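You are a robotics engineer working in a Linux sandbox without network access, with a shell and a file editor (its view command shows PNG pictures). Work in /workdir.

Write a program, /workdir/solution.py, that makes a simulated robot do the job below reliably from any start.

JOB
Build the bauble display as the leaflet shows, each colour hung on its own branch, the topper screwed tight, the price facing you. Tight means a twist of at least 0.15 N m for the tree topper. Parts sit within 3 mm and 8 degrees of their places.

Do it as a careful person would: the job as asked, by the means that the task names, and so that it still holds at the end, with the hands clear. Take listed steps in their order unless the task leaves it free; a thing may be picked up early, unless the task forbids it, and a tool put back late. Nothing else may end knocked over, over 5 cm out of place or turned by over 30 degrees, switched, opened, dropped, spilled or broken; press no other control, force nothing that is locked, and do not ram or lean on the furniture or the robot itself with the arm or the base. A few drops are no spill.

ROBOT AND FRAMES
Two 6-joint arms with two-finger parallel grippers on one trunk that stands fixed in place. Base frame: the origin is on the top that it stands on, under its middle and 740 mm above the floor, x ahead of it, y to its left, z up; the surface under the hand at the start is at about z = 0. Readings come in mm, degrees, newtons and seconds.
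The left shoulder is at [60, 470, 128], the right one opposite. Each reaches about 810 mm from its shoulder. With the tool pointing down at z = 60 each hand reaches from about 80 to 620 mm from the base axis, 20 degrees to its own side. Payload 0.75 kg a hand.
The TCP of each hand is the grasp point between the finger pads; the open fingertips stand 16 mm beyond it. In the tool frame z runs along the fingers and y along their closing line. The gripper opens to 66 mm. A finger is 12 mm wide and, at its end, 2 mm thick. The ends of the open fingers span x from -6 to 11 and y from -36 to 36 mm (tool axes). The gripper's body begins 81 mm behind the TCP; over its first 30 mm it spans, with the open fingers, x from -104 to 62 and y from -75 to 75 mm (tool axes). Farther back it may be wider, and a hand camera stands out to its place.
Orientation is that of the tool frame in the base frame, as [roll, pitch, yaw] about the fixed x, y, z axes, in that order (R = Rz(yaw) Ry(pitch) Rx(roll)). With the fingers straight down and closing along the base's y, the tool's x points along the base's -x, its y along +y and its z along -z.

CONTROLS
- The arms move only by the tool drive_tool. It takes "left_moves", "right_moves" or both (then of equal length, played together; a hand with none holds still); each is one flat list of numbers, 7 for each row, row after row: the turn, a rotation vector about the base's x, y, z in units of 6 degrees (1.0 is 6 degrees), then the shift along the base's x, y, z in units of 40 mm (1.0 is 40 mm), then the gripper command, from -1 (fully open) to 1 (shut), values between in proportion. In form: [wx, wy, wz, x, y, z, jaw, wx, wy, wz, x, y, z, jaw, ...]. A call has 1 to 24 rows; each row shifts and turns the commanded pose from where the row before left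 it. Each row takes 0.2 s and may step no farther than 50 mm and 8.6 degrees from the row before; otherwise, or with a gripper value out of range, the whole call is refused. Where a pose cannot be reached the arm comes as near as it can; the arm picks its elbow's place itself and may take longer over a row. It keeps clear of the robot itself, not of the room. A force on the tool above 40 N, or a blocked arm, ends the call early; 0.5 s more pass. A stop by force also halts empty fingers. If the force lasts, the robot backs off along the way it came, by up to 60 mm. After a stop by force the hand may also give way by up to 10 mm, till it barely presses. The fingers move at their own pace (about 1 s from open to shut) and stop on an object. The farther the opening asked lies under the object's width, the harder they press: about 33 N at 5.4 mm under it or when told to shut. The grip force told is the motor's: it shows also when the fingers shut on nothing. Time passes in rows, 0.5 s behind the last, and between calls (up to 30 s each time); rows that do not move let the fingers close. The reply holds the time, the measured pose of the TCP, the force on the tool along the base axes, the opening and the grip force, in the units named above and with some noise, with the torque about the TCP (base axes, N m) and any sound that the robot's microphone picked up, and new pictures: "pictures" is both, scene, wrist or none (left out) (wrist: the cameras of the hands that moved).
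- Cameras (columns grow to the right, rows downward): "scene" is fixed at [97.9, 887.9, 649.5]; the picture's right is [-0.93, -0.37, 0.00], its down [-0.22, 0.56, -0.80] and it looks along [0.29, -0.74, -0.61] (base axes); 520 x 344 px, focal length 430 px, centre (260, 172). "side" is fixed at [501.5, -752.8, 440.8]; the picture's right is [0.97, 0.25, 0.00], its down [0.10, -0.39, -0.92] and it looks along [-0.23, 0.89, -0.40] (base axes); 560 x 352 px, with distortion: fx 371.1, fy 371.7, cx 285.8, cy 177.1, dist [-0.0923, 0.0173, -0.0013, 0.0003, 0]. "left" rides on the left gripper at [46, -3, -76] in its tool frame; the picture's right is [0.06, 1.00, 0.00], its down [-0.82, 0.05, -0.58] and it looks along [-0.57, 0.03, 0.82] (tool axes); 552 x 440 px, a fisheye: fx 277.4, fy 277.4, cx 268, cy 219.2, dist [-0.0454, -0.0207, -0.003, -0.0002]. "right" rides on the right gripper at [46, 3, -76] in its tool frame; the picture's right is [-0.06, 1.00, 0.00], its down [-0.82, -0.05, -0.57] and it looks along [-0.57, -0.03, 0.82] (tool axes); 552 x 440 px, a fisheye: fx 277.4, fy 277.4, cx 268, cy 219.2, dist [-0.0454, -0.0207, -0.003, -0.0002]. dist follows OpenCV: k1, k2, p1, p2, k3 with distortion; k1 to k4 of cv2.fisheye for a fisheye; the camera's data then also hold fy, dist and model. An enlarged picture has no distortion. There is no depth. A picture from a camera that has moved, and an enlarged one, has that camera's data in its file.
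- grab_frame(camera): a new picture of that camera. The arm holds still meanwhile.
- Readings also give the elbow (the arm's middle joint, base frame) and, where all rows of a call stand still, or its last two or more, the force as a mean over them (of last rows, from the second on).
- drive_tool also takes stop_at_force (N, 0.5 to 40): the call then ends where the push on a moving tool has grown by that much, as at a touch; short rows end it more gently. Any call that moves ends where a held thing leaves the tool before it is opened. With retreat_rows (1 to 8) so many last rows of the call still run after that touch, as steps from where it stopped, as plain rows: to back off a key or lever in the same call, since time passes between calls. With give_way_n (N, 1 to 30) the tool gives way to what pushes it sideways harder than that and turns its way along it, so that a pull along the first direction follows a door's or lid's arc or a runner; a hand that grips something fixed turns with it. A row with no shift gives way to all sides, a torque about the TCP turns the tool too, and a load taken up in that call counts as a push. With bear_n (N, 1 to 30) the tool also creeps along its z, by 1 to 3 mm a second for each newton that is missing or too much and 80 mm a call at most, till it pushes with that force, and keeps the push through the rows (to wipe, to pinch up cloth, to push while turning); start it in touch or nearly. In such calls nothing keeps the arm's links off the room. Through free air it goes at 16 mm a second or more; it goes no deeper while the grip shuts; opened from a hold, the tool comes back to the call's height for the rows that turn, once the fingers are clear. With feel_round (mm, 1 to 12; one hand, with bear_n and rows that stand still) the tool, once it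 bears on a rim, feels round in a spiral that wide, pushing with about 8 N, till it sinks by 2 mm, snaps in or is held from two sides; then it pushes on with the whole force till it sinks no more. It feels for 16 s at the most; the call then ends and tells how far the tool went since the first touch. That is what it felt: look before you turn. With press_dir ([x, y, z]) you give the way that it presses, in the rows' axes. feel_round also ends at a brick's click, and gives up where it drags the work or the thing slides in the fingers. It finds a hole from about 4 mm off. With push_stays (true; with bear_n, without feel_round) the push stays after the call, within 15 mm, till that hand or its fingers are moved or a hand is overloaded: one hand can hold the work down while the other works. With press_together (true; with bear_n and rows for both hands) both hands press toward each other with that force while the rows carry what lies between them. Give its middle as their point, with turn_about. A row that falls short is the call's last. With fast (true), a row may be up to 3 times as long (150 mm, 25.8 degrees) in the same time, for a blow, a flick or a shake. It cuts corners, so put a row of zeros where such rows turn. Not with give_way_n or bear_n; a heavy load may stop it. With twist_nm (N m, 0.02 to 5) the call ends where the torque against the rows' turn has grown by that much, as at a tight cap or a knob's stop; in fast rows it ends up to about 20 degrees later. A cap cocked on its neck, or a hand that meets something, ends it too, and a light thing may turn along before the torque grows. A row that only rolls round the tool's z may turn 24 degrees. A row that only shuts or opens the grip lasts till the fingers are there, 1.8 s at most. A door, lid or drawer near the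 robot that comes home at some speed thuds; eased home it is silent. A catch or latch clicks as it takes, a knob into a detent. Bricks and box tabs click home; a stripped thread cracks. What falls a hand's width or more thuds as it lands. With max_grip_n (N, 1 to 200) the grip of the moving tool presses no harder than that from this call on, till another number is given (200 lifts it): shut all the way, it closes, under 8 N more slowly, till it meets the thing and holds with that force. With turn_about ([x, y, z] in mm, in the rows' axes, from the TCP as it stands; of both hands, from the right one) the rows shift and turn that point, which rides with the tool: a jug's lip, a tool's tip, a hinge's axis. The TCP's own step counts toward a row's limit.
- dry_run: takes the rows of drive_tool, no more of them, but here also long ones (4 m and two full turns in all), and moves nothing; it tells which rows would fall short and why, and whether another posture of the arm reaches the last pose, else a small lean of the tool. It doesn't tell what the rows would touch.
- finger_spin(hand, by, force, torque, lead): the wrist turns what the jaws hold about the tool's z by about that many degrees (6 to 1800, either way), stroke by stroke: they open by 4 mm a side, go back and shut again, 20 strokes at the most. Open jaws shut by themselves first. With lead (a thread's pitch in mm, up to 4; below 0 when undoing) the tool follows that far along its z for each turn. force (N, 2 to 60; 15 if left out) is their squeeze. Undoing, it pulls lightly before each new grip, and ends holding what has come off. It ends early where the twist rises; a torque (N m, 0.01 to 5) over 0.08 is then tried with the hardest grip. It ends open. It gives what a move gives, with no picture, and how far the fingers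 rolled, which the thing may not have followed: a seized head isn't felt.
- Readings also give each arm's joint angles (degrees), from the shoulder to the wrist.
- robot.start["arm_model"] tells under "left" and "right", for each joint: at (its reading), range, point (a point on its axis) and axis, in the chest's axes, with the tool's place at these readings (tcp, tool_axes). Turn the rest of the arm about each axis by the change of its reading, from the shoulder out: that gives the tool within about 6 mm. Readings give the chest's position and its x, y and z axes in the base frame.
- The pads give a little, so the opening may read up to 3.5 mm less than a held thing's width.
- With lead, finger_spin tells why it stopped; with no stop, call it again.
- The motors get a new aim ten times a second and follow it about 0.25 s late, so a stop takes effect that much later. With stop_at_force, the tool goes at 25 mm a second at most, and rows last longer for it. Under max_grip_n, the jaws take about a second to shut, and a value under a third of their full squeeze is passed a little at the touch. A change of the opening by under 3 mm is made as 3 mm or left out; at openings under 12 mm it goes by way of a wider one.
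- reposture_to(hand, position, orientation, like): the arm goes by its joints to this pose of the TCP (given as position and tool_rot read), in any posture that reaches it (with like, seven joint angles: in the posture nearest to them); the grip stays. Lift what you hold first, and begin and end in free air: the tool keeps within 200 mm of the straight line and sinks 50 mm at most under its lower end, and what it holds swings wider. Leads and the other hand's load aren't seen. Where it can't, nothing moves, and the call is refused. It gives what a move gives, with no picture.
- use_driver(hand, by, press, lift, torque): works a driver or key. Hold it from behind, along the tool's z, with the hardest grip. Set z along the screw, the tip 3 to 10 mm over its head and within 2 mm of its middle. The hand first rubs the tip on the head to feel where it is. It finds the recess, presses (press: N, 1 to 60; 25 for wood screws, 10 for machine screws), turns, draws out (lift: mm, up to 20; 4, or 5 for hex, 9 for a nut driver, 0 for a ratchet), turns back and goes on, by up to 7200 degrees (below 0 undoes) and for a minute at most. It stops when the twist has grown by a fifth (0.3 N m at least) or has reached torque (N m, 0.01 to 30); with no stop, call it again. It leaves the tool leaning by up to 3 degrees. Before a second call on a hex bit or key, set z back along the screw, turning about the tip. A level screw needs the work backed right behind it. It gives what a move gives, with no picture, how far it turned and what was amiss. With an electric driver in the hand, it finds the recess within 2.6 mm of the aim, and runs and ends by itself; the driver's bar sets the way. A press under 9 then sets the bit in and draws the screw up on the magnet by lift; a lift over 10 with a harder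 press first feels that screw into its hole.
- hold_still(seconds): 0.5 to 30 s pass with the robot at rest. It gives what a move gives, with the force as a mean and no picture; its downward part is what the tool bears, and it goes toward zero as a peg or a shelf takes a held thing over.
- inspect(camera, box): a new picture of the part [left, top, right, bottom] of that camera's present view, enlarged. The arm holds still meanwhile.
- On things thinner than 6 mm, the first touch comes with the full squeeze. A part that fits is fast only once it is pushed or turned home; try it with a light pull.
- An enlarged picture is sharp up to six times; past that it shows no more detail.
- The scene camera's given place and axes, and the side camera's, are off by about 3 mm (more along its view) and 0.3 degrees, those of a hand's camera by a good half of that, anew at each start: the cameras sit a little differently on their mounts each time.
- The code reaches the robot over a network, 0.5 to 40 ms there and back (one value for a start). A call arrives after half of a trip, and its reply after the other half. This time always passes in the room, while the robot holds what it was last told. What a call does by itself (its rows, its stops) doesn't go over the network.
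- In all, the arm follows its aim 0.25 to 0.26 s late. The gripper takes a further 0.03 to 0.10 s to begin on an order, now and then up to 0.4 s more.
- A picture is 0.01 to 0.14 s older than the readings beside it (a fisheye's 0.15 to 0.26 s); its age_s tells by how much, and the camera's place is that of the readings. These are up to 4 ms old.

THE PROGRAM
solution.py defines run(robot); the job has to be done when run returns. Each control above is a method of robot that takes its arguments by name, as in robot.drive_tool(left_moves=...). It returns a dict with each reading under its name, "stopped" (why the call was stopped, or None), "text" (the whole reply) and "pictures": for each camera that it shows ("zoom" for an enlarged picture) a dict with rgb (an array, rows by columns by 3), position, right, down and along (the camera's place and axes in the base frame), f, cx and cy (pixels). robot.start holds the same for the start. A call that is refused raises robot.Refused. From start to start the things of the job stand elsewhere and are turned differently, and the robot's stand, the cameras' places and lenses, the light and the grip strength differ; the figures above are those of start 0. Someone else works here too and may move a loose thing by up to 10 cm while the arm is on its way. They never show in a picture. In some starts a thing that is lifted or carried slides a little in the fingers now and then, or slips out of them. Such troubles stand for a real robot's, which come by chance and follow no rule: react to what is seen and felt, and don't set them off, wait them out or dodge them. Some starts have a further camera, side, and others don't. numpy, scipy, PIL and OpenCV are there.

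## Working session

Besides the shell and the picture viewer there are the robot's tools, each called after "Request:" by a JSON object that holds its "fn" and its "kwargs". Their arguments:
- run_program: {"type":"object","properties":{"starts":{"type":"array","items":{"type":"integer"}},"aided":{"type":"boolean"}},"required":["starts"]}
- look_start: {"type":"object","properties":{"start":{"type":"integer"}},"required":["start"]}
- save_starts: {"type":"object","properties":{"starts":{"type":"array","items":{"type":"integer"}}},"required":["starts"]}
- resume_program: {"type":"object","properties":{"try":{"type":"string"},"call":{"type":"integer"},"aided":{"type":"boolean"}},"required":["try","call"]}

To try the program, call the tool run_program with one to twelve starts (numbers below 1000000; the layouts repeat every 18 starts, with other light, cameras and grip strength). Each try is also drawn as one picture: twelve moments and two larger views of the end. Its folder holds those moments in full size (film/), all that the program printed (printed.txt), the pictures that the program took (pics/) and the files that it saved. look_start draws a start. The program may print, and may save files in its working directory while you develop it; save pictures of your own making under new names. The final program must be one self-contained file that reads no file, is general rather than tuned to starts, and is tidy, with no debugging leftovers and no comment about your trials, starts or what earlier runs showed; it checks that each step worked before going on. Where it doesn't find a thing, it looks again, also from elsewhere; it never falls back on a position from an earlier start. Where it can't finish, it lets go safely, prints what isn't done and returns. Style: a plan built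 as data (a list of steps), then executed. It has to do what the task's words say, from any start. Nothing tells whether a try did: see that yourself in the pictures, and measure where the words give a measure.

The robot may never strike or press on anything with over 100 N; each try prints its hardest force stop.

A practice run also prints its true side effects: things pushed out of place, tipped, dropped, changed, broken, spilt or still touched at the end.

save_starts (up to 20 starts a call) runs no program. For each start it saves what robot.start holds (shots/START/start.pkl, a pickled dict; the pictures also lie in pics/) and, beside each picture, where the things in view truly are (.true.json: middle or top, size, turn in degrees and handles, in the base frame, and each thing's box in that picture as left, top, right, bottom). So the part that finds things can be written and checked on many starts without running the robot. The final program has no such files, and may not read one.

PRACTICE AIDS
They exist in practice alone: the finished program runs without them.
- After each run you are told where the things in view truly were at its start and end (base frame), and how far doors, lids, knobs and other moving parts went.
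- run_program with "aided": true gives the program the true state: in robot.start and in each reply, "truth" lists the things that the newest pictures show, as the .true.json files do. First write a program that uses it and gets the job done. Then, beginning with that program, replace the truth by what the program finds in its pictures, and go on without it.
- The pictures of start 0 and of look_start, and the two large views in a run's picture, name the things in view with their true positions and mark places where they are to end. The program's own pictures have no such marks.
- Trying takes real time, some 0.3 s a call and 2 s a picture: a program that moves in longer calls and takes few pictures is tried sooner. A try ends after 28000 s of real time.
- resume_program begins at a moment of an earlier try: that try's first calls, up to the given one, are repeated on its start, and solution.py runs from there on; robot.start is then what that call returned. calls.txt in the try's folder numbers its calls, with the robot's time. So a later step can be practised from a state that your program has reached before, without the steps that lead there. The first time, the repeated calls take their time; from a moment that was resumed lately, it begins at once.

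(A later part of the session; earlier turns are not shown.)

```bash
cd /workdir && cat src/f_cell.py src/h_post.py
```

```text
# ---------------------------------------------------------------- the robot at its table

TRUNK = Body([Rod((0, 0, 0), (0, 0, 900), 50)])
LEAFLET = Body([Solid([(x + 0.53 * z, y, z) for x in (518, 700) for y in (-140, 400) for z in (0, 280)])], 40)
TALLEST = 95.0
UNSURVEYED = Body([block((200, -800, 0), (800, -340, 88))], 40)
PARKED = {"left": pose((230, 400, 260), pointing(-20, 10)), "right": pose((230, -280, 250), pointing(20, 10))}
SURVEY = {"left": [((360, 410), 0), ((340, 400), -55), ((230, 220), -50), ((400, 280), -30), ((290, 60), -55), ((450, 50), -60)],
          "right": [((290, -190), 45), ((460, -200), 50), ((400, -90), 75), ((330, 30), 65)]}


class Cell:
    def __init__(self, robot):
        self.robot, self.reply = robot, robot.start
        self.left, self.right = Arm(self, "left"), Arm(self, "right")
        self.things = [Thing(name, kind) for name, kind, count in KIT for _ in range(count)]
        self.base, self.leaflet = None, pose()

    def call(self, control, **arguments):
        reply = getattr(self.robot, control)(**arguments)
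        if "left_position" in reply:
            self.reply = reply
            for arm in (self.left, self.right):
                arm.read = read_joints(arm.side, reply)
        return reply

    def loose(self, name):
        """The things of some name that are still to be fitted, the nearest to the left arm first."""
        things = [thing for thing in self.things if thing.name == name and thing.seat is None and thing.place is not None]
        return sorted(things, key=lambda thing: np.linalg.norm(thing.place[:3, 3] - SHOULDER["left"]))

    def fitted(self, name):
        return next(thing for thing in self.things if thing.name == name and thing.seat is not None)

    def room(self, arm, without=(), floor=0.0):
        """As long as a thing is lost, the whole table counts as covered with things."""
        other = self.right if arm is self.left else self.left
        clouds = [TRUNK.cloud] + ([] if other in without else [other.cloud()])
        clouds += [thing.body.cloud_at(thing.place) for thing in self.things
                   if thing.place is not None and thing not in without]
        slabs = [(LEAFLET, self.leaflet), (UNSURVEYED, pose())]
        if self.base is not None:
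            slabs += [] if SLAB in without else [(SLAB, self.base)]
            clouds += [] if POST in without else [POST.cloud_at(self.base)]
        return Room(TALLEST if any(thing.lost for thing in self.things) else floor, slabs, clouds)

    def go_and_see(self, arm, point, distances, azimuths, tilts, spare=25, above=0.1):
        """Takes the first of some views of a point that the arm can get to, and opens empty fingers out of the way."""
        room = self.room(arm)
        for azimuth, distance, tilt in product(azimuths, distances, tilts):
            tool = arm.view(point, distance, azimuth, tilt, above)
            if arm.spare([tool], room, WIDEST, arm.load) > spare:
                arm.travel(tool, room)
                if not arm.held and arm.opening < WIDEST:
                    arm.open_to(WIDEST)
                return True
        return False

    def rise(self):
        """Lifts both hands straight up, above the post if they can."""
        for arm in (self.left, self.right):
            lifts = np.arange(0, STUD_TOP + 45 - arm.tool[2, 3], 10)
            lift = max([0, *(z for z in lifts if arm.posture(shifted(arm.tool, [0, 0, z + 15])) is not None)])
            arm.move(shifted(arm.tool, [0, 0, lift]), 25)

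    def park(self, arm):
        if np.linalg.norm(difference(arm.tool, PARKED[arm.side])) > 15:
            arm.travel(PARKED[arm.side], self.room(arm))

    def move_base(self, place):
        """Stands the base, with all that has been fitted to it, at a new place."""
        self.base = upright(*place[:2, 3], 0, heading(place[:, 0]))
        for thing in self.things:
            if thing.seat is not None:
                thing.place = self.base @ thing.seat

    def seat(self, thing):
        """Notes that a thing has got to its goal."""
        thing.seat, thing.place, thing.goal, thing.tried = thing.goal, self.base @ thing.goal, None, []

    def base_in(self, picture, yaw):
        """The base's pose, turned by about some yaw, from a wide picture: the post is a tall line on a white block."""
        feet = np.array(list(product(np.arange(200, 560, 3.0), np.arange(-200, 400, 3.0), [0])))
        clad = max([BASE_TOP] + [thing.seat[2, 3] + thing.kind.half for thing in self.things if thing.seat is not None and thing.kind.half])

        def seen(materials, points):
            uv = picture.project(carry(inverse(picture.camera), (feet[:, None] + points).reshape(-1, 3)))
            return sample(cv2.GaussianBlur(sum(map(picture.material, materials)), (0, 0), 1.0), uv.reshape(len(feet), -1, 2))

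        line = np.linspace((0, 0, 35), (0, 0, 280), 30)
        post = np.where(line[:, 2] > clad, seen(["brass"], line), seen(["brown", "green"], line)).mean(1)
        foot = feet[(post * (0.2 + seen(["marble"], ring(50, BASE_TOP, 12)).mean(1))).argmax()]
        shapes = SLAB.shapes + (POST.shapes if clad == BASE_TOP else [])
        fits = [fit_body([picture], shapes, upright(*foot, yaw + more), [8, 8, 3, 0.3, 0.3, 10], slide=10) for more in range(-45, 45, 15)]
        place, fit = max(fits, key=lambda found: found[1].support[0])
        note("base in", fit, place[:2, 3], heading(place[:, 0]))
        return upright(*place[:2, 3], 0, yaw + wrap(heading(place[:, 0]) - yaw, 90)) if fit.support[0] > 0.4 else None

    def spot_base(self, cameras=("scene", "side", "left", "right")):
        """The base's rough pose from the first of some cameras that shows it, or None."""
        for camera in [name for name in cameras if name in self.robot.start["pictures"]]:
            data = self.call("grab_frame", camera=camera)["pictures"][camera]
            place = self.base_in(Picture(data, table_tint(data["rgb"])), -90 if self.base is None else heading(self.base[:, 0]))
            if place is not None:
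                return place

    def view_base(self, arm, turns, tilt, spread, spare=25, margin=45):
        """Looks at the base from one of some sides. Tells the picture, the base's pose in it and the fit, or None."""
        azimuths = heading(self.base[:3, 3] - SHOULDER[arm.side]) + np.array(turns)
        if not self.go_and_see(arm, carry(self.base, (0, 0, 130)), (310, 350, 280, 400), azimuths, (tilt, tilt / 2), spare):
            return None
        picture = arm.zoom(carry(self.base, np.vstack([rectangle(65, 65, 0), rectangle(65, 65, BASE_TOP), [(0, 0, STUD_TOP)]])), margin)
        cover = [(thing.body.shapes, thing.place) for thing in self.things if thing.seat is not None]
        cover += [(arm.held.body.shapes, arm.tool @ arm.held.in_hand)] if arm.held else []
        seen, fit = fit_body([picture], SLAB.shapes + POST.shapes, self.base, spread, cover,
                             slide=70, turns=range(-6, 7, 3), reaches=(14, 10, 6, 4, 2.5, 2))
        note("view base", [picture], fit, difference(seen, self.base))
        return (picture, seen, fit) if fit.support[0] > 0.55 else None

    def follow_base(self):
        """Finds the base anew, as it may have been moved."""
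        rough = self.spot_base(("scene", "side"))
        if rough is not None and np.linalg.norm(difference(rough, self.base) * [1, 1, 0, 0, 0, 3]) > 35:
            self.move_base(rough)
        for turned, tilt in ((-30, 10), (30, 30), (0, 20)):
            view = self.view_base(self.left, (turned, turned / 2), tilt, [20, 20, 1.5, 0.3, 0.3, 6])
            if view:
                return self.move_base(view[1])
            for picture in self.overview(self.left, self.base[:2, 3], heading(self.base[:3, 3] - SHOULDER["left"]) + turned, 260):
                rough = self.base_in(picture, heading(self.base[:, 0]))
                self.move_base(self.base if rough is None else rough)
        raise Trouble("the base is nowhere to be seen")

    def calibrate(self, arm, turns):
        """Finds an arm's joint offsets, and with the left arm the base's place, from views of the base."""
        arm.calibrate_mount()
        mount, base, views = arm.mount, self.base, []
        spread = np.r_[[3.0] * 6, [0.7] * 3, [0.2] * 3, [8, 8, 5] if arm is self.left else [1, 1, 0.1]]

        def misses(x):
            at = nudged(base, np.r_[x[12:14], 0, 0, 0, x[14]])
            return np.hstack([weights @ difference(camera @ inverse(forward(arm.side, read + x[:6]) @ nudged(mount, x[6:12])) @ at, seen)
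                              for read, camera, seen, weights in views] + [x / spread])

        for turned, tilt in turns:
            view = self.view_base(arm, turned * np.array([1, 0.8, 0.6, 0.4]), tilt, [20, 20, 20, 4, 4, 4],
                                  25 if views else 33, 20 if len(views) > 1 else 45)
            if view is None:
                continue
            picture, seen, fit = view
            doubt = np.linalg.inv(fit.information) + np.diag([0.5] * 3 + [0.08] * 3) ** 2
            views.append((arm.read, picture.camera, seen, np.linalg.cholesky(np.linalg.inv(doubt)).T))
            x = least_squares(misses, np.zeros(15), loss="soft_l1", f_scale=2.5).x
            arm.offsets, arm.mount = x[:6], nudged(mount, x[6:12])
            if arm is self.left:
                self.base = nudged(base, np.r_[x[12:14], 0, 0, 0, x[14]])
        if len(views) < 3:
            raise Trouble("the %s camera does not see the base well" % arm.side)

    def cover(self, camera, thing, place):
        """What may stand between a camera and a thing at some place."""
        sight = Rod(camera[:3, 3], place[:3, 3], 70)
        bodies = [(other.body, other.place) for other in self.things if other.place is not None and other is not thing]
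        bodies += [(arm.held.body, arm.tool @ arm.held.in_hand) for arm in (self.left, self.right) if arm.held not in (None, thing)]
        bodies += [(POST, self.base), (SLAB, self.base)]
        return [(body.shapes, at) for body, at in bodies if sight.distance(body.cloud_at(at)[:, :3]).min() < 0]

    def overview(self, arm, spot, azimuth, radius=150):
        """A wide picture of the table round a spot, as a list that is empty where the arm can't get there."""
        point = np.array([*spot, 20.0])
        if not self.go_and_see(arm, point, (340, 300, 380), azimuth + np.array([0, -15, 15, -30, 30]), (0, 12), 20, 0.28):
            return []
        return [arm.zoom(point + np.vstack([ring(radius, 0, 8), ring(60, 80, 8)]), 2)]

    def survey(self, arm, turned=0):
        return [picture for spot, azimuth in SURVEY[arm.side] for picture in self.overview(arm, spot, azimuth + turned)]

    def find_all(self, pictures, fallen=False):
        """Finds every loose thing whose place isn't known, with more views as long as one is missing."""
        more = product((25, -25, 0), (self.left, self.right))
        while True:
            recognise(pictures, self.things, fallen=fallen)
            missing = [thing.name for thing in self.things if thing.lost]
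            if not missing:
                return
            turned, arm = next(more, (None, None))
            if arm is None:
                raise Lost("not found: " + ", ".join(missing))
            pictures = self.survey(arm, turned)
            self.park(arm)

    def prepare(self):
        """Calibrates both arms on the base and finds all the parts. The leaflet can stand no nearer than the tray's far edge."""
        self.rise()
        self.base = self.spot_base()
        if self.base is None:
            raise Trouble("the base is nowhere to be seen")
        self.park(self.right)
        self.calibrate(self.left, [(0, 20), (-45, 5), (-40, 30), (45, 30), (50, 5)])
        pictures = self.survey(self.left)
        self.park(self.left)
        self.calibrate(self.right, [(0, 20), (-35, 25), (35, 5), (30, 35), (-15, 35)])
        pictures += self.survey(self.right)
        self.park(self.right)
        self.find_all(pictures)
        for thing in self.things:
            thing.home = thing.place
        self.leaflet = pose((max(0, self.loose("price tag")[0].place[0, 3] + 40 - LEAFLET.low[0]), 0, 0))

    def find_again(self, thing, arm, spot):
        """Looks for a thing that isn't where it was: first round a spot, then everywhere."""
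        thing.place = thing.seat = thing.goal = None
        for turned in (0, 40, -40):
            if thing.lost:
                recognise(self.overview(arm, spot[:2], heading(spot - SHOULDER[arm.side]) + turned, 190), self.things, fallen=True)
        if thing.lost:
            self.park(arm)
            self.find_all([], fallen=True)
        note("FOUND", thing.name, thing.place[:3, 3], lean(thing.place))
        if isinstance(thing.kind, Bauble):
            self.study(thing)

    def study(self, thing):
        """Finds how a bauble is turned, which may be any way, by its hook in two close views."""
        arm, centre, pictures = self.left, thing.place[:3, 3], []
        for turned in (20, -20):
            azimuths = heading(centre - SHOULDER["left"]) + turned * np.array([1, 2, 3, 0.4])
            if self.go_and_see(arm, centre, (200, 250, 300, 360), azimuths, (0, 20), 12, 0.25):
                pictures.append(arm.zoom(centre + np.vstack([ring(60, -15, 8), ring(40, 60, 8)]), 5))
        found, fit = fit_hook(pictures, thing, [part for picture in pictures for part in self.cover(picture.camera, thing, thing.place)])
        note("study", pictures, fit, difference(found, thing.place), lean(found))
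        thing.place = found

    def match(self, picture, thing, place, spread, doubt, turns=(0,), least=0.55):
        """The pose of a thing that lies within some millimetres of a guess, or None where too little of its outline shows."""
        scale = picture.f / np.linalg.norm(place[:3, 3] - picture.camera[:3, 3])
        found, fit = fit_body([picture], thing.body.shapes, place, spread, self.cover(picture.camera, thing, place),
                              slide=doubt * scale * (doubt > 2), turns=turns, reaches=(14, 10, 6, 4, 2.5, 2))
        note("match", thing.name, picture, fit, found, place, spread, doubt)
        return found if fit.counts[0] > 15 and fit.support[0] > least * thing.kind.crisp else None

    def close_up(self, arm, thing, place, also=()):
        near = thing.body.cloud[:, :3]
        points = carry(place, near[np.linalg.norm(near, axis=1) < 85])
        return arm.zoom(np.vstack([points, points.mean(0) + ring(35, 0, 4), *also]), 25)

    def see(self, arm, thing, doubt=10.0):
        """Renews the place of a thing from where the arm stands. Tells whether it is there."""
        found = self.match(self.close_up(arm, thing, thing.place), thing, thing.place, [doubt / 2, doubt / 2, 2, 0.8, 0.8, doubt], doubt)
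        if found is not None:
            thing.place = found
        return found is not None

    def miss_of(self, thing, seat, turns=(0, 40, -40)):
        """Goes and sees how far a thing is off a seat on the base. Tells None where it isn't there."""
        arm, place = self.left, self.base @ seat
        for turned in turns:
            azimuths = heading(self.base[:3, 1]) + turned + np.array([0, -15, 15, -30, 30])
            if self.go_and_see(arm, carry(place, (0, 0, 20)), (180, 210, 240, 280), azimuths, (20, 10, 40), 12, 0.2):
                found = self.match(self.close_up(arm, thing, place), thing, place, [3, 3, 3, 6, 6, 3], 8, range(-16, 17, 4))
                if found is not None:
                    return difference(found, place)

    def see_in_hand(self, arm, picture=None):
        """Renews the pose of the held thing, which can slide and swivel between the pads. Tells whether it is there."""
        thing, tool, pad = arm.held, arm.tool, pose(PAD)
        slip = difference(inverse(pad) @ thing.in_hand @ arm.grip.tool @ pad, pose()) * [1, 0, 1, 0, 1, 0]
        place = tool @ nudged(pad, slip) @ inverse(arm.grip.tool @ pad)
        picture = picture or self.close_up(arm, thing, place)
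        for slide, doubt, least in ((thing.kind.slide, 0, 0.9), (3, 0, 0.7), (3, 12, 0.6), (3, 0, 0.4)):
            found = self.match(picture, thing, place, play(place, tool @ pad, [slide, 0.4, slide, 0.8, 4, 0.8]), doubt, least=least)
            if found is not None:
                thing.in_hand = inverse(tool) @ found
                return True
        return False


# ---------------------------------------------------------------- onto the post

def above_stud(thing, base, yaw, height, in_hand=None):
    """The tool's pose that has the held thing on the post's axis, its underside at a height over the stud."""
    return base @ upright(0, 0, STUD_TOP + height + thing.kind.half, yaw) @ inverse(thing.in_hand if in_hand is None else in_hand)


def choose_yaw(cell, thing, seat, in_hand, extra=(0,)):
    """The turn about the post at which the left hand has most room from the stud down to the seat, or None."""
    arm, room, rated = cell.left, cell.room(cell.left, [thing]), []
    for symmetry in thing.kind.symmetries:
        yaw = heading((seat @ symmetry)[:, 0])
        heights = np.linspace(10, seat[2, 3] - thing.kind.half - STUD_TOP, 5)
        tools = [above_stud(thing, cell.base, yaw + more, height, in_hand) for height in heights for more in extra]
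        gap = arm.spare(tools + [backed(tools[-1], 45)], room, arm.grip.opening)
        if gap > 0:
            rated.append((min(gap, 12) - max(strain(arm, tool) for tool in tools), yaw))
    return max(rated)[1] if rated else None


def sight(cell, tools, points):
    """Pictures of the held thing and of some points, from some poses of the left hand, with the thing's pose renewed."""
    arm, thing, pictures, seen = cell.left, cell.left.held, [], []
    for tool in tools:
        arm.move(tool(thing)) if pictures else arm.travel(tool(thing), cell.room(arm))
        pictures.append(cell.close_up(arm, thing, arm.tool @ thing.in_hand, [points]))
        seen.append(cell.see_in_hand(arm, pictures[-1]))
        pictures[-1].cover.append((thing.body.shapes, inverse(arm.mount) @ thing.in_hand, 0.5))
    if not (arm.pinches() and any(seen)):
        raise BadGrip(arm)
    return pictures


def sight_post(cell, yaw):
    """The base's pose as the left hand finds it by the post's top, from either side of it."""
    tools = [lambda thing, aside=aside: above_stud(thing, cell.base, yaw, 10) @ pose((0, aside, 0)) for aside in (18, -18)]
    pictures = sight(cell, tools, carry(cell.base, [(0, 0, POST_TOP - 35)]))
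    top, fitted = pose((0, 0, POST_TOP)), [(other.body.shapes, other.place) for other in cell.things if other.seat is not None]
    base, fit = best_fit(pictures, POST.shapes, cell.base, play(cell.base, cell.base @ top, [4, 4, 2, 0.4, 0.4, 0.5]), fitted, 60, 0.8)
    note("post", pictures, fit, base @ top, cell.base @ top)
    if np.mean(fit.support) < 0.45:
        raise Trouble("the post is not where it was")
    return base


def onto_stud(cell, name, seat, depth):
    """Fetches a part and lowers it some way over the stud. Tells the part, its turn, and the base's pose as it was found."""
    arm, thing = cell.left, fetch(cell, name)
    yaw = choose_yaw(cell, thing, seat, thing.in_hand)
    if yaw is None:
        raise BadGrip(arm)
    thing.goal = upright(0, 0, seat[2, 3], yaw)
    for _ in range(4):
        base = sight_post(cell, yaw)
        mouth = carry(thing.in_hand, (0, 0, -thing.kind.half))
        for _ in range(2):
            arm.move(above_stud(thing, base, yaw, 8), 6)
            miss = arm.settle(above_stud(thing, base, yaw, 3), mouth, 1.8)
            arm.move(above_stud(thing, base, yaw, -depth), 3, free=False, rest=1)
            at = carry(inverse(base) @ arm.tool, mouth) - [0, 0, STUD_TOP]
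            note("stud", miss, at, cell.reply["left_contact_force"])
            if at[2] < -0.45 * depth:
                return thing, yaw, base
            arm.move(above_stud(thing, base, yaw, 14), 5, free=False)
    raise Trouble("the %s does not go onto the stud" % name)


def slide_on(cell, name, seat):
    """Puts a sleeve or a branch on the post and carries it down to its seat."""
    arm = cell.left
    thing, yaw, base = onto_stud(cell, name, seat, 10)

    def lag(height, turned):
        tool = above_stud(thing, base, yaw + turned, height)
        arm.move(tool, 4, free=False, rest=1)
        note("down", height, turned, difference(arm.tool, tool), cell.reply["left_contact_force"], cell.reply["stopped"])
        return arm.tool[2, 3] - tool[2, 3]

    bottom = seat[2, 3] - thing.kind.half - STUD_TOP + 1
    for height in np.linspace(max(bottom, -25), bottom, 2 + int((-25 - bottom) / 40)):
        if not any(lag(height, turned) < allowed for turned, allowed in ((0, 4), (2, 4), (-2, 4), (0, 7), (4, 7), (-4, 7), (0, 12))):
            raise Trouble("the %s sticks on the post" % name)
    let_go(arm, base @ thing.goal)
    if not cell.see(arm, thing, 6) or abs(carry(inverse(base), thing.place[:3, 3])[2] - seat[2, 3]) > 4:
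        raise Trouble("the %s is not on its seat" % name)
    cell.seat(thing)


def swing(arm, axis, start, end, stride, **options):
    """Takes a hand round an upright axis, with its grip, from one turn to another."""
    postures = [arm.q]
    for yaw in np.linspace(start, end, 2 + int(abs(end - start) / 8))[1:]:
        postures.append(arm.posture(axis @ upright(0, 0, 0, yaw) @ arm.grip.tool, postures[-1]))
        if postures[-1] is None:
            raise Trouble("the %s hand cannot reach round the post" % arm.side)
    arm.follow(postures[1:], stride, **options)


def overstretched(cell):
    """Whether the left arm would be nearly straight, or too short, to bring a bauble round the far ends of the lower branches."""
    ends = (upright(155, 16, 75, -90), upright(16, 131, 125, 180))
    postures = [cell.left.posture(cell.base @ upright(0, 0, 0, drift) @ end @ Bauble.grips[0].tool) for end in ends for drift in (0, -5)]
    return any(q is None or q[2] < 38 for q in postures)


def turn_base(cell, branch, by):
    """Turns the base by a branch's hub. The pads give, so it may follow only part of the way."""
    arm = cell.left
    arm.grip = choose_grip(cell, arm, branch, branch.kind.deep_grips)
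    if arm.grip is None:
        raise Trouble("there is no room to turn the base")
    arm.opening = arm.grip.opening
    arm.travel(backed(branch.place @ arm.grip.tool, 45), cell.room(arm))
    if not cell.see(arm, branch, 6):
        raise Trouble("the %s is not where it was" % branch.name)
    arm.settle(branch.place @ arm.grip.tool)
    arm.close()
    swing(arm, branch.place, 0, by, 4, free=False, rest=2)
    arm.drive([arm.trail.aim(arm.read)])
    note("turned", difference(arm.tool @ inverse(arm.grip.tool), branch.place), arm.width)
    arm.open_to(arm.grip.opening)
    arm.move(backed(arm.tool, 50), 10)
    arm.trace = []
    cell.move_base(cell.base @ upright(0, 0, 0, 0.7 * by))
    cell.follow_base()


def square_up(cell, name, most):
    """Where the base stands too far askew for the arm's reach, turns it toward the robot, by so many degrees at most."""
    goal = heading(cell.base[:, 0]) - np.clip(wrap(heading(cell.base[:, 0]) + 88), -most, most)
    for _ in range(4):
        by = wrap(goal - heading(cell.base[:, 0]))
        if abs(by) > 4 and overstretched(cell):
            turn_base(cell, cell.fitted(name), by + 3 * np.sign(by))
```

```bash
cd /workdir && cat src/c_vision.py src/d_models.py
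```

```text
# ---------------------------------------------------------------- pictures

def ramp(x, zero, one):
    return np.clip((x - zero) / (one - zero), 0, 1)


# How much a pixel looks like each material, from its redness u, blueness v and lightness l,
# all as logarithms and measured against the table top.
MATERIALS = {
    "brass": lambda u, v, l: ramp(v, -0.27, -0.5) * ramp(u, -0.05, 0.08) * ramp(u, 0.9, 0.7),
    "near brass": lambda u, v, l: ramp(cv2.GaussianBlur(MATERIALS["brass"](u, v, l), (0, 0), 5), 0, 0.3),
    "green": lambda u, v, l: ramp(u, -0.05, -0.25) * ramp(v, 0.1, -0.03),
    "brown": lambda u, v, l: ramp(u, 0.04, 0.11) * ramp(u, 0.55, 0.4) * ramp(u + v, -0.08, -0.02) * ramp(v, 0.08, 0.0) * ramp(l, -0.1, -0.4),
    "wood": lambda u, v, l: ramp(u, 0.03, 0.09) * ramp(u, 0.45, 0.3) * ramp(v, -0.06, -0.15) * ramp(v, -0.55, -0.4) * ramp(l, -0.7, -0.3),
    "bead": lambda u, v, l: ramp(u, 0.03, 0.09) * ramp(u, 0.45, 0.3) * ramp(v, -0.06, -0.15) * ramp(v, -0.55, -0.4) * ramp(l, -1.6, -1.1),
    "marble": lambda u, v, l: ramp(l + 3 * v, -0.2, 0.5) * ramp(np.abs(u), 0.1, 0.05),
    "red": lambda u, v, l: ramp(u, 0.45, 0.75) * ramp(v - 0.2 * u, 0.08, -0.04),
    "pink": lambda u, v, l: ramp(u, 0.2, 0.4) * ramp(v - 0.2 * u, -0.04, 0.08),
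    "blue": lambda u, v, l: ramp(u, -0.05, -0.25) * ramp(v, 0.05, 0.2),
    "gold": lambda u, v, l: ramp(u, -0.05, 0.0) * ramp(u, 0.14, 0.09) * ramp(v, -0.03, -0.07) * ramp(v, -0.4, -0.3) * ramp(l, -1.2, -0.8),
    "plywood": lambda u, v, l: ramp(u, 0.04, 0.12) * ramp(u, 0.6, 0.45) * ramp(v, -0.03, -0.12) * ramp(v, -0.55, -0.4),
    "reddish": lambda u, v, l: ramp(u, 0.3, 0.55),
    "mirror": lambda u, v, l: np.maximum(ramp(u, 0.5, 0.7), ramp(u, -0.1, -0.3) * ramp(v, 0.05, 0.2)),
    "dark": lambda u, v, l: ramp(l, 0.2, -2.0),
}


def table_tint(rgb):
    """The colour of the table and the wall, which fill most of a wide picture."""
    c = rgb[::3, ::3].reshape(-1, 3) + 1.0
    u, v = np.log(c[:, 0] / c[:, 1]), np.log(c[:, 2] / c[:, 1])
    plain = (c[:, 1] > 60) & (np.abs(u) < 0.3) & (v > -0.45) & (v < 0.1)
    return np.exp([np.median(u[plain]), 0, np.median(v[plain])])


def sample(image, uv):
    xy = np.ascontiguousarray(uv, np.float32).reshape(-1, uv.shape[-2], 2)
    out = [cv2.remap(image, xy[k:k + 30000], None, cv2.INTER_LINEAR, borderMode=cv2.BORDER_REPLICATE) for k in range(0, len(xy), 30000)]
    return np.concatenate(out).reshape(uv.shape[:-1] + image.shape[2:])


def camera_pose(data):
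    axes = np.array([data["right"], data["down"], data["along"]], float).T
    return pose(data["position"], Rotation.from_matrix(axes).as_matrix())


def in_sight(eye, points, cover):
    """Which of some points an eye sees past some cover, given as (shapes, place, margin)."""
    clear = np.ones(len(points), bool)
    for shapes, place, margin in cover:
        back = inverse(place)
        there = carry(back, points)
        for shape in shapes:
            clear[clear] = ~shape.hides(carry(back, eye), there[clear], margin)
    return clear


class Picture:
    """A picture with its lens, its camera's pose, and what of the robot covers part of it."""

    def __init__(self, data, tint, camera=None, cover=()):
        self.camera, self.cover = camera_pose(data) if camera is None else camera, list(cover)
        self.f, self.centre = data["f"], np.array([data["cx"], data["cy"]]) - 0.5
        self.dist = data["dist"] if data.get("model") == "fisheye" else None
        self.colour = cv2.GaussianBlur(data["rgb"].astype(np.float32), (0, 0), 0.7) / tint.astype(np.float32)
        self.size = np.array(self.colour.shape[1::-1])
        logs = np.log(self.colour + 6)
        u, v, green = logs[..., 0] - logs[..., 1], logs[..., 2] - logs[..., 1], logs[..., 1]
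        plain = (np.abs(u) < 0.04) & (np.abs(v) < 0.04) & (green > np.log(70))
        level = np.median(green[plain]) if plain.mean() > 0.05 else np.log(140)
        self.features, self.maps = (u, v, green - level), {}
        self.unclaimed = np.ones(green.shape, np.float32)

    def material(self, name):
        if name not in self.maps:
            self.maps[name] = MATERIALS[name](*self.features).astype(np.float32)
        return self.maps[name]

    def bent(self, angle):
        return angle * (1 + sum(k * angle ** (2 * i + 2) for i, k in enumerate(self.dist)))

    def project(self, points):
        """Pixels of points given in the camera's frame."""
        if self.dist is None:
            return self.centre + self.f * points[:, :2] / np.maximum(points[:, 2:], 1e-3)
        r = np.linalg.norm(points[:, :2], axis=1, keepdims=True) + 1e-9
        return self.centre + self.f * points[:, :2] / r * self.bent(np.minimum(np.arctan2(r, points[:, 2:]), 1.3))

    def rays(self, uv):
        xy = (np.atleast_2d(uv) - self.centre) / self.f
        if self.dist is not None:
            r, angles = np.linalg.norm(xy, axis=1, keepdims=True) + 1e-9, np.linspace(0, 1.3, 200)
            xy = xy / r * np.tan(np.interp(r, self.bent(angles), angles))
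        return unit(np.c_[xy, np.ones(len(xy))])

    def shows(self, points, border=4):
        uv = self.project(points)
        return (unit(points)[:, 2] > 0.5) & np.all((uv > border) & (uv < self.size - 1 - border), axis=1)

    def share_in_view(self, points):
        """The share of some points of the room that lie in the picture, clear of the robot."""
        points = carry(inverse(self.camera), points)
        return (self.shows(points) & in_sight(np.zeros(3), points, self.cover)).mean()

    def claim(self, shapes, place):
        """Marks the pixels of a thing that has been found, so that they don't count for another."""
        seen = inverse(self.camera) @ place
        for shape in shapes:
            points = carry(seen, shape.outline(inverse(seen)[:3, 3], 4.0)[0])
            if len(points) > 2 and points[:, 2].min() > 20:
                hull = cv2.convexHull(np.round(self.project(points)).astype(np.int32))
                cv2.fillConvexPoly(self.unclaimed, hull, 0)
                cv2.polylines(self.unclaimed, [hull], True, 0, 7)


# ---------------------------------------------------------------- fitting shapes to pictures

class Outline:
    """Points on the edges of a body that a picture should show."""

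    def __init__(self, picture, shapes, place, others, gap=4.0):
        eye = inverse(place)[:3, 3]
        parts, names = [], []
        for shape in shapes:
            if shape.material is None:
                continue
            spacing = max(0.15, gap * np.linalg.norm(shape.a.reshape(-1, 3).mean(0) - eye) / picture.f)
            points, tangents, out, rim = shape.outline(eye, spacing)
            keep = picture.shows(carry(place, points))
            for other in shapes:
                if other is not shape and keep.any():
                    beyond = (rim[keep, None] & (other.material == shape.material)) * (points[keep] - eye)
                    keep[keep] = ~other.hides(eye, points[keep] + beyond, -0.05)
            parts.append(np.c_[points, tangents, out, rim][keep])
            names += [shape.material] * int(keep.sum())
        table = np.vstack(parts)
        keep = in_sight(np.zeros(3), carry(place, table[:, :3]), others)
        table, self.names = table[keep], np.array(names)[keep]
        self.picture, self.points, self.rim = picture, table[:, :3], table[:, 9] > 0
        self.uv = self.pixels(place)
        self.tolerance = np.clip(0.3 * picture.f / np.linalg.norm(self.points - eye, axis=1), 1, 2)
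        along = unit(self.pixels(place, 0.05 * table[:, 3:6]) - self.uv)
        self.normals = along[:, ::-1] * [1, -1]
        self.normals *= np.where(((self.pixels(place, 0.05 * table[:, 6:9]) - self.uv) * self.normals).sum(1) < 0, -1, 1)[:, None]

    def pixels(self, place, offset=0.0):
        return self.picture.project(carry(place, self.points + offset))

    def edges(self, reach):
        """For each point the offset of the likeliest edge along its normal, and a weight."""
        steps = np.arange(-reach - 3, reach + 3.1, 0.5)
        uv = self.uv[:, None] + steps[:, None] * self.normals[:, None]
        side = self.normals[:, None, ::-1] * [1.2, -1.2]
        colour = sum(sample(self.picture.colour, uv + k * side) for k in (-1, 0, 1)) / 3
        change = np.linalg.norm(colour[:, 2:] - colour[:, :-2], axis=2)
        slope, level = change[:, 4:-4], colour[:, 6:-6].mean(2) + 25
        peak = (slope[:, 1:-1] >= slope[:, :-2]) & (slope[:, 1:-1] > slope[:, 2:])
        trust = ramp(slope[:, 1:-1] / level, 0.015, 0.09) * peak
        for name in set(self.names):
            rows = self.names == name
            m = sample(self.picture.material(name), uv[rows])
            inner, outer = m[:, 2:-10], m[:, 10:-2]
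            if name in ("dark", "marble"):
                trust[rows] *= ramp(inner - outer, 0.0, 0.1)
            elif name == "plywood":
                trust[rows] *= 0.3 + 0.7 * inner
            elif name == "mirror":
                trust[rows] = (ramp((slope[:, 1:-1] - change[:, 10:]) / level, 0.01, 0.06) * peak)[rows] * (1 - 0.9 * outer)
            else:
                trust[rows] *= np.where(self.rim[rows, None], 0.15 * inner + 0.85 * ramp(inner - outer, 0, 0.4), np.minimum(inner, outer))
        offsets = steps[6:-6]
        score = trust * np.exp(-0.8 * (offsets / reach) ** 2) * (slope[:, 1:-1] / (slope.max(1, keepdims=True) + 1e-6)) ** 0.3
        rows, best = np.arange(len(score)), score.argmax(1)
        a, b, c = slope[rows, best], slope[rows, best + 1], slope[rows, best + 2]
        return offsets[best] + 0.25 * np.clip((c - a) / (2 * b - a - c + 1e-6), -1, 1), trust[rows, best]

    def slide(self, reach, turns=(0,)):
        """The shift and turn in the picture that best lays the outline on its materials."""
        blur = max(1.5, reach / 16)
        grid = np.array(list(product(np.arange(-reach, reach + 1, blur), repeat=2)))
        chosen = np.flatnonzero(self.rim)[::max(1, int(self.rim.sum()) // 150)]
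        middle, best = self.uv.mean(0), (-np.inf, self.uv)
        slopes = {}
        for name in set(self.names[chosen]):
            smooth = cv2.GaussianBlur(self.picture.material(name), (0, 0), blur)
            slopes[name] = np.dstack(np.gradient(smooth)[::-1])
        for angle in turns:
            R = rot_z(angle)[:2, :2]
            uv, score = middle + (self.uv - middle) @ R.T, np.zeros(len(grid))
            for name, slope in slopes.items():
                rows = chosen[self.names[chosen] == name]
                score -= (sample(slope, uv[rows] + grid[:, None]) * (self.normals[rows] @ R.T)).sum((1, 2))
            score *= 1 - 0.15 * (grid ** 2).sum(1) / reach ** 2
            if score.max() > best[0]:
                best = (score.max(), uv + grid[score.argmax()])
        return best[1]


class Fit:
    """Finds the numbers x for which layout(x) explains some pictures.

    layout(x) lists, for each picture, (picture, targets, cover): targets are (shapes, place) pairs to
    be matched, cover are (shapes, place, margin) that may hide them; a place is in the camera's frame.
    """

    def __init__(self, layout, spread, start=0.0, slide=0, turns=(0,), reaches=(10, 6, 4, 2.5, 2)):
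        spread = np.asarray(spread, float)
        self.layout, self.prior = layout, np.linalg.inv(spread) if spread.ndim == 2 else np.diag(spread ** -2.0)
        self.x, self.information = np.zeros(len(spread)) + start, self.prior
        self.support, self.counts = [], []
        if slide:
            outlines, slopes = self.linear()
            for outline, J in zip(outlines, slopes):
                if outline.rim.sum() > 10:
                    moved = (outline.slide(slide, turns) - outline.uv).ravel()
                    A, w = J.reshape(-1, len(self.x)), 3.0 / len(J)
                    self.information = self.information + w * A.T @ A
                    self.x = self.x + np.linalg.solve(self.information, w * A.T @ (moved - A @ self.x))
        for reach in reaches:
            self.refine(reach)

    def places(self, x):
        return [place for _, targets, _ in self.layout(x) for _, place in targets]

    def linear(self):
        outlines = [Outline(picture, shapes, place, [(s, p, 0.3) for k, (s, p) in enumerate(targets) if k != i] + list(cover))
                    for picture, targets, cover in self.layout(self.x) for i, (shapes, place) in enumerate(targets)]
        varied = [self.places(self.x + 0.01 * e) for e in np.eye(len(self.x))]
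        return outlines, [np.stack([o.pixels(v[k]) - o.uv for v in varied], axis=2) / 0.01 for k, o in enumerate(outlines)]

    def refine(self, reach):
        self.outlines, slopes = self.linear()
        self.counts = [len(o.uv) for o in self.outlines]
        self.support = [0.0] * len(self.counts)
        if not sum(self.counts):
            return
        A = np.vstack([np.einsum("nk,nkx->nx", o.normals, J) for o, J in zip(self.outlines, slopes)])
        offsets, trust = np.hstack([o.edges(reach) for o in self.outlines if len(o.uv)])
        step = np.zeros(len(self.x))
        for scale in np.geomspace(reach, max(0.5, reach / 5), 6):
            w = trust / (1 + ((offsets - A @ step) / scale) ** 2) ** 2 / max(1.5, reach / 2) ** 2
            self.information = self.prior + (A.T * w) @ A
            step = np.linalg.solve(self.information, (A.T * w) @ offsets - self.prior @ self.x)
        self.x = self.x + step
        self.found = (np.abs(offsets - A @ step) < np.hstack([o.tolerance for o in self.outlines])) & (trust > 0.25)
        self.support = [part.mean() if len(part) else 0.0 for part in np.split(self.found, np.cumsum(self.counts)[:-1])]

    def doubt(self):
        return np.sqrt(np.diag(np.linalg.inv(self.information)))


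def fit_body(pictures, shapes, place, spread, cover=(), **options):
    """The pose near a guess at which some shapes lie on their edges in some pictures."""
    eyes = [inverse(picture.camera) for picture in pictures]
    hidden = [picture.cover + [(other, eye @ at, 0.5) for other, at in cover] for picture, eye in zip(pictures, eyes)]
    fit = Fit(lambda x: [(picture, [(shapes, eye @ nudged(place, x))], others) for picture, eye, others in zip(pictures, eyes, hidden)],
              spread, **options)
    return nudged(place, fit.x), fit


def best_fit(pictures, shapes, place, spread, cover, slide, enough, turns=(0,)):
    """Like fit_body, but where too little of the outline is found it tries again from farther off."""
    fits = []
    for options in (dict(), dict(slide=slide / 2, turns=turns), dict(slide=slide, turns=turns)):
        fits.append(fit_body(pictures, shapes, place, spread, cover, reaches=(14, 10, 6, 4, 2.5, 2), **options))
        if min(fits[-1][1].support) > enough:
            break
    return max(fits, key=lambda found: np.dot(found[1].support, found[1].counts))


def likeness(picture, probes, places):
    """For each of some poses, how well a part's probes show their materials."""
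    seen, score = inverse(picture.camera) @ places, 1.0
    for material, share, points in probes:
        points = (points @ seen[:, :3, :3].transpose(0, 2, 1) + seen[:, None, :3, 3]).reshape(-1, 3)
        values = sample(picture.material(material) * picture.unclaimed, picture.project(points).reshape(len(places), -1, 2))
        score = score * (values * picture.shows(points).reshape(values.shape)).mean(1) / share
    return score


def sightings(picture, probes, rests, spots, most):
    """The likeliest poses of a part that rests in one of some ways at one of some spots."""
    material, _, points = probes[0]
    places = np.tile(rests[0], (len(spots), 1, 1))
    places[:, :2, 3] += spots
    core = carry(inverse(rests[0]), ring(5, 0, 5) + [0, 0, carry(rests[0], points)[:, 2].mean()])
    spots = spots[likeness(picture, [(material, 1, core)], places) > 0.1]
    if not len(spots):
        return []
    places = np.tile(np.array(rests), (len(spots), 1, 1, 1))
    places[:, :, :2, 3] += spots[:, None]
    places = places.reshape(-1, 4, 4)
    score = np.hstack([likeness(picture, probes, part) for part in np.array_split(places, 1 + len(places) // 20000)])
    found = []
    while score.max() > 0.35 and len(found) < most:
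        near = np.linalg.norm(places[:, :2, 3] - places[score.argmax(), :2, 3], axis=1) < 20
        best = np.flatnonzero(near & (score > 0.93 * score.max()))
        found.append(places[best[np.linalg.norm(places[best, :2, 3] - places[best, :2, 3].mean(0), axis=1).argmin()]])
        score[near] = 0
    return found


# ---------------------------------------------------------------- the hand's shape

WIDEST = 66.0
PAD = np.array([3.4, 0.0, 16.0])
PALM = Body([block((-35, -75, -100), (22, 75, -79)), block((20, -9, -93), (63, 9, -71)),
             block((-105, -28, -150), (-55, 28, -108)), block((-60, -32, -200), (28, 32, -100))], 12)


def finger(sign, width, sections, material=None):
    """A finger from its cross sections: (z, least x, most x, inner y, outer y)."""
    return Solid([(x, sign * (width / 2 + y), z) for z, x0, x1, y0, y1 in sections for x in (x0, x1) for y in (y0, y1)],
                 material, creases=False)


@lru_cache(None)
def fingers(width):
    sections = [(16, -2, 8.5, 0, 2), (-52, -29, 31, 2.5, 25), (-80, -20, 20, 3.5, 25)]
    return Body([finger(sign, width, sections) for sign in (1, -1)], 8)


def fingertips(width):
    return [finger(sign, width, [(16, -1.4, 7.6, 0, 1.6), (0, -7.6, 11, 1.2, 7.2)], "dark") for sign in (1, -1)]


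# ---------------------------------------------------------------- the kit

BASE_TOP, POST_TOP, STUD_TOP = 30.0, 269.0, 283.0
ROD, BEAD = 3.3, 6.0
SLOT = np.array([0.0, -48.0, BASE_TOP])
POST = Body([Solid(np.vstack([rectangle(4, 4, BASE_TOP), rectangle(4, 4, 265), rectangle(2.9, 2.9, POST_TOP)]), "brass", creases=False),
             lathe([(2.9, POST_TOP), (2.9, STUD_TOP - 1.5), (2.0, STUD_TOP)], "brass", 16)])
SLAB = Body([Solid(np.vstack([rectangle(65, 65, 0, 4), rectangle(65, 65, BASE_TOP - 0.1, 4)])),
             Face(rectangle(65, 65, BASE_TOP, 4), (0, 0, 1), "marble"),
             Face(rectangle(15.3, 2.2, BASE_TOP, centre=SLOT[:2]), (0, 0, 1))], 8)


def spun(step, rest=pose(), whole=360):
    return [upright(0, 0, 0, yaw) @ rest for yaw in np.arange(0, whole, step)]


class Grip:
    """The tool's pose on a part that has a point between the pads, some way behind their ends; span is the part's width there."""

    def __init__(self, span, point, azimuth, tilt, depth, roll=0.0, frame=pose()):
        self.tool = frame @ pose(point, pointing(azimuth, tilt) @ rot_z(roll)) @ pose((0, 0, depth) - PAD)
        self.span, self.opening = span, span + (18 if 10 < span < 35 else 13)


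class Kind:
    """Every kind of part tells:

    body: its shapes.
    half: half the length of the post that it covers.
    probes: (material, share, points), where that share of the points shows the material from any side.
    crisp: the share of its outline that a picture may be expected to show.
    slide: how far a picture may move it in the hand without good reason.
    standing, lying: its poses at the origin as it is laid out, and as it may be after a fall.
    plain: how many of its probes and shapes are to be looked for after a fall, if not all.
    symmetries, flips: turns about its upright, and end over end, that leave it the same.
    grips, loose_grips: ways to hold it, for fitting it and for merely standing it elsewhere.
    """
    half, crisp, slide, plain, loose_grips = 0.0, 0.6, 3.0, None, []
    symmetries, flips = [pose()], [pose()]


class Sleeve(Kind):
    crisp, symmetries, flips = 0.85, spun(10), [pose(), pose(R=rot_x(180))]

    def __init__(self, height):
        self.half = half = height / 2
        self.body = Body([lathe([(11, -half), (11, half)], "brown"),
                          Face(ring(6.3, half, 16), (0, 0, 1)), Face(ring(6.3, -half, 16), (0, 0, -1))])
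        self.probes = [("brown", 0.9, np.vstack([ring(7, z, 4) for z in np.linspace(3 - half, half - 8, 5)]))]
        self.standing, self.lying = [pose((0, 0, half))], spun(15, pose((0, 0, 11), rot_y(90)), 180)
        self.grips = [Grip(22, (0, 0, half - 11), azimuth, 49, 9) for azimuth in range(0, 360, 10)]
        self.loose_grips = [Grip(22, (0, 0, half - 11), azimuth, tilt, 9, roll)
                            for azimuth in range(0, 360, 15) for tilt, roll in ((0, 0), (25, 0), (60, 0), (35, 180), (45, 180))]


class Branch(Kind):
    half, crisp, symmetries = 7.0, 0.75, spun(180)
    standing = lying = spun(2, pose((0, 0, 7)), 180)

    def __init__(self, hangers):
        self.hangers = hangers
        beads = np.array([(side * (x + d), 0, 0) for side in (1, -1) for x in hangers for d in (-13, 13)], float)
        self.end = beads[:, 0].max()
        shapes = [block((-12, -12, -7), (12, 12, 7), "green")] + [Rod((12 * s, 0, 0), (self.end * s, 0, 0), ROD, "green") for s in (1, -1)]
        shapes += [ball(bead, BEAD, "bead") for bead in beads] + [Face(rectangle(4.15, 4.15, z), (0, 0, z / 7)) for z in (7, -7)]
        self.body = Body(shapes)
        rod = [(side * x, 0, 0) for side in (1, -1) for x in (20, *hangers)]
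        self.probes = [("green", 0.9, np.vstack([rectangle(8, 8, 3), rod])), ("wood", 0.9, beads)]
        self.grips = [Grip(24, (-5, 0, 3.5), 0, 47, 6, frame=end) for end in self.symmetries]
        self.deep_grips = [Grip(24, (0, 0, 0), 0, 48, 11, frame=end) for end in self.symmetries]
        self.loose_grips = [Grip(24, (0, 0, 3.5), 0, tilt, 6, frame=end) for end in self.symmetries for tilt in (0, 15, 30, 45)]
        self.loose_grips += [Grip(2 * ROD, (x, 0, 0), 0, tilt, 2.5, frame=end @ pose(R=rot_x(aside)))
                             for end in self.symmetries for x in (-24, 24) for aside in (20, -20) for tilt in (0, 20)]


class Topper(Kind):
    body = Body([lathe([(12, 0), (12, 10), (8, 12.5)], "brass"),
                 lathe([(8, 12.5), (14, 18), (16.7, 26), (15, 33.5), (5, 47.3)], "brass", 20),
                 lathe([(5, 47.3), (7.3, 52.5), (3.9, 58)], "brass", 16), lathe([(3.9, 58), (0.9, 82)], "brass", 12)])
    probes = [("brass", 0.85, np.vstack([ring(8, 4, 4), ring(12, 26, 6), [(0, 0, 40), (0, 0, 52), (0, 0, 62)]]))]
    standing, lying, symmetries = [pose()], spun(15, pose((-26, 0, 12), rot_y(80))), spun(10)
    grips = [Grip(33, (0, 0, 27), azimuth, 32, 10) for azimuth in range(0, 360, 10)]
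    loose_grips = [Grip(33, (0, 0, 27), azimuth, tilt, 10, roll)
                   for azimuth in range(0, 360, 15) for tilt, roll in ((0, 0), (45, 0), (60, 0), (32, 180), (45, 180))]


ANY_WAY = np.array([pose(R=R) for R in Rotation.random(40000, random_state=0).as_matrix()])
ARC = np.array([0.0, 0.0, 51.0])
HOOK = np.array([(x, 0, z) for x, z in [(0, 26), (0, 32.5), (-7.5, 40.5), (-7.5, 51), (-5.3, 56.3), (0, 58.5), (5.3, 56.3), (7.5, 51), (7.5, 49.3)]])
WIRE = along_edges(np.vstack([(0, 0, 20), HOOK[:-1]]), HOOK, 3.0)[0]


class Bauble(Kind):
    """Its hook opens toward +x."""
    slide, standing = 0.4, [upright(0, 0, 27, 90)]
    plain, lying = 1, [pose((0, 0, 24))]
    grips = [Grip(1.6, ARC, 180, tilt, -2.5) for tilt in (41, 38, 44, 48, 53)]
    loose_grips = [Grip(40, (0, 0, 0), 0, 0, 6, frame=T) for T in ANY_WAY[:8000]]

    def __init__(self, colour):
        shapes = [ball((0, 0, 0), 20, "mirror"), lathe([(7.2, 18.5), (6, 26.2)], "brass", 12)]
        self.body = Body(shapes + [Rod(a, b, 0.8, "brass") for a, b in zip(HOOK, HOOK[1:])])
        self.probes = [(colour, 0.7 if colour == "red" else 0.5, np.vstack([ring(14, 0, 12), ring(8, -8, 4)])),
                       ("brass", 0.5, np.vstack([ring(4, 25, 6), ring(5, 21, 6)]))]


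TAB = 8.0


class Tag(Kind):
    """Its price is on the side of -y, and its cut edges are dark."""
    plate = rectangle(29, 16, 0, 4, (0, TAB + 16))[:, [0, 2, 1]]
    body = Body([Solid(np.vstack([plate - (0, 2, 0), plate + (0, 2, 0)])), block((-15, -2, 0), (15, 2, TAB)),
                 Face(plate - (0, 2, 0), (0, -1, 0), "plywood"), Face(plate + (0, 2, 0), (0, 1, 0), "plywood"),
                 Face([(x * s, y * s, z) for s in (1, -1) for x, y, z in ((25, -2, 40), (28.8, -2, 37.4), (28.8, 2, 37.4), (25, 2, 40))], (0, 0, 1))])
    probes = [("reddish", 0.3, np.array(list(product(range(-16, 17, 4), [-2.0], (19, 24, 29))))),
              ("plywood", 0.9, np.array([(x, -2, z) for x in (-25, 25) for z in (14, 24, 34)] + [(x, -2, 37.5) for x in (-15, 0, 15)]))]
    standing = spun(10, pose((0, 0, 4.5)))
    lying = [T for face in (90, -90) for T in spun(10, pose((0, 0, 2), rot_x(face)) @ pose((0, 0, -24)))]
    grips = [Grip(4, (-8, 0, 21), 0, tilt, 8, roll, end) for end, tilt, roll in product(spun(180), (28, 34, 22, 40), (0, 180))]


KIT = [("longest branch", Branch((65, 122)), 1), ("long branch", Branch((98,)), 1),
       ("short branch", Branch((74,)), 1), ("shortest branch", Branch((50,)), 1),
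       ("long sleeve", Sleeve(75), 1), ("short sleeve", Sleeve(36), 3), ("topper", Topper(), 1),
       ("pink bauble", Bauble("pink"), 2), ("red bauble", Bauble("red"), 4), ("blue bauble", Bauble("blue"), 2),
       ("gold bauble", Bauble("gold"), 2), ("price tag", Tag(), 1)]


class Thing:
    """A part, with what is known of its pose: its place in the room, in the hand, or its seat on the base.

    home is the place where it was laid out, goal the seat that it is being brought to, and
    tried lists the hand's poses in which it has been reached for.
    """

    def __init__(self, name, kind):
        self.name, self.kind, self.body, self.tried = name, kind, kind.body, []
        self.place = self.in_hand = self.seat = self.home = self.goal = None

    @property
    def lost(self):
        return self.place is None and self.in_hand is None


SPOTS = np.array(list(product(np.arange(90, 580, 2.5), np.arange(-320, 560, 2.5))))


def candidates(pictures, kind, most, fallen):
    """Poses at which some pictures may show a kind of part, each with its picture, its probes and how well its edges show."""
    ways = [(kind.standing, kind.probes, kind.body.shapes, [5, 5, 1.5, 0.3, 0.3, 12])]
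    if fallen:
        ways.append((kind.lying, kind.probes[:kind.plain], kind.body.shapes[:kind.plain], [10, 10, 10, 5, 5, 12]))
    for picture, (rests, probes, shapes, spread) in product(pictures, ways):
        for guess in sightings(picture, probes, rests, SPOTS, most):
            if isinstance(kind, Tag) and carry(inverse(guess), picture.camera[:3, 3])[1] > 0:
                guess = guess @ upright(0, -4, 0, 180)
            place, fit = fit_body([picture], shapes, guess, spread, reaches=(6, 4, 2.5, 2))
            yield place, picture, probes, fit.support[0] / kind.crisp * picture.share_in_view(kind.body.cloud_at(place)[:, :3])


def fit_hook(pictures, thing, cover):
    """The pose of a bauble whose ball is about where it is thought to be, and its fit."""
    places = pose(thing.place[:3, 3]) @ ANY_WAY[ANY_WAY[:, 2, 2] > -0.6]
    score = np.prod([likeness(picture, [("near brass", 1, WIRE)], places) for picture in pictures], axis=0)
    fits = []
    for _ in range(6):
        guess = places[score.argmax()]
        score[(places[:, :3, :3] * guess[:3, :3]).sum((1, 2)) > 1 + 2 * np.cos(np.radians(35))] = 0
        fits.append(fit_body(pictures, thing.body.shapes, guess, [4, 4, 4, 6, 6, 6], cover, reaches=(14, 10, 6, 4, 2.5, 2)))
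    return max(fits, key=lambda found: np.dot(found[1].support, found[1].counts))


def recognise(pictures, things, fallen=False):
    """Gives a place to each lost thing that some pictures show well enough; the surest ones claim their pixels first."""
    def take(thing, place):
        thing.place = place
        for picture in pictures:
            picture.claim(thing.body.shapes, place)

    for thing in things:
        if thing.place is not None:
            take(thing, thing.place)
    offers = {}
    for least, thing in product((0.9, 0.75, 0.6), things):
        if not thing.lost:
            continue
        kind = thing.kind
        if kind not in offers:
            offers[kind] = list(candidates(pictures, kind, 3 + sum(other.lost and other.kind is kind for other in things), fallen))
        rated = [(edges * min(1, likeness(picture, probes, place[None])[0]) ** 2, place) for place, picture, probes, edges in offers[kind]]
        for score, place in sorted(rated, key=lambda pair: -pair[0]):
            cloud = kind.body.cloud_at(place)
            if score > least and all(other.body.gap(other.place, cloud) > -3 for other in things if other.place is not None):
                take(thing, place)
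                break
```

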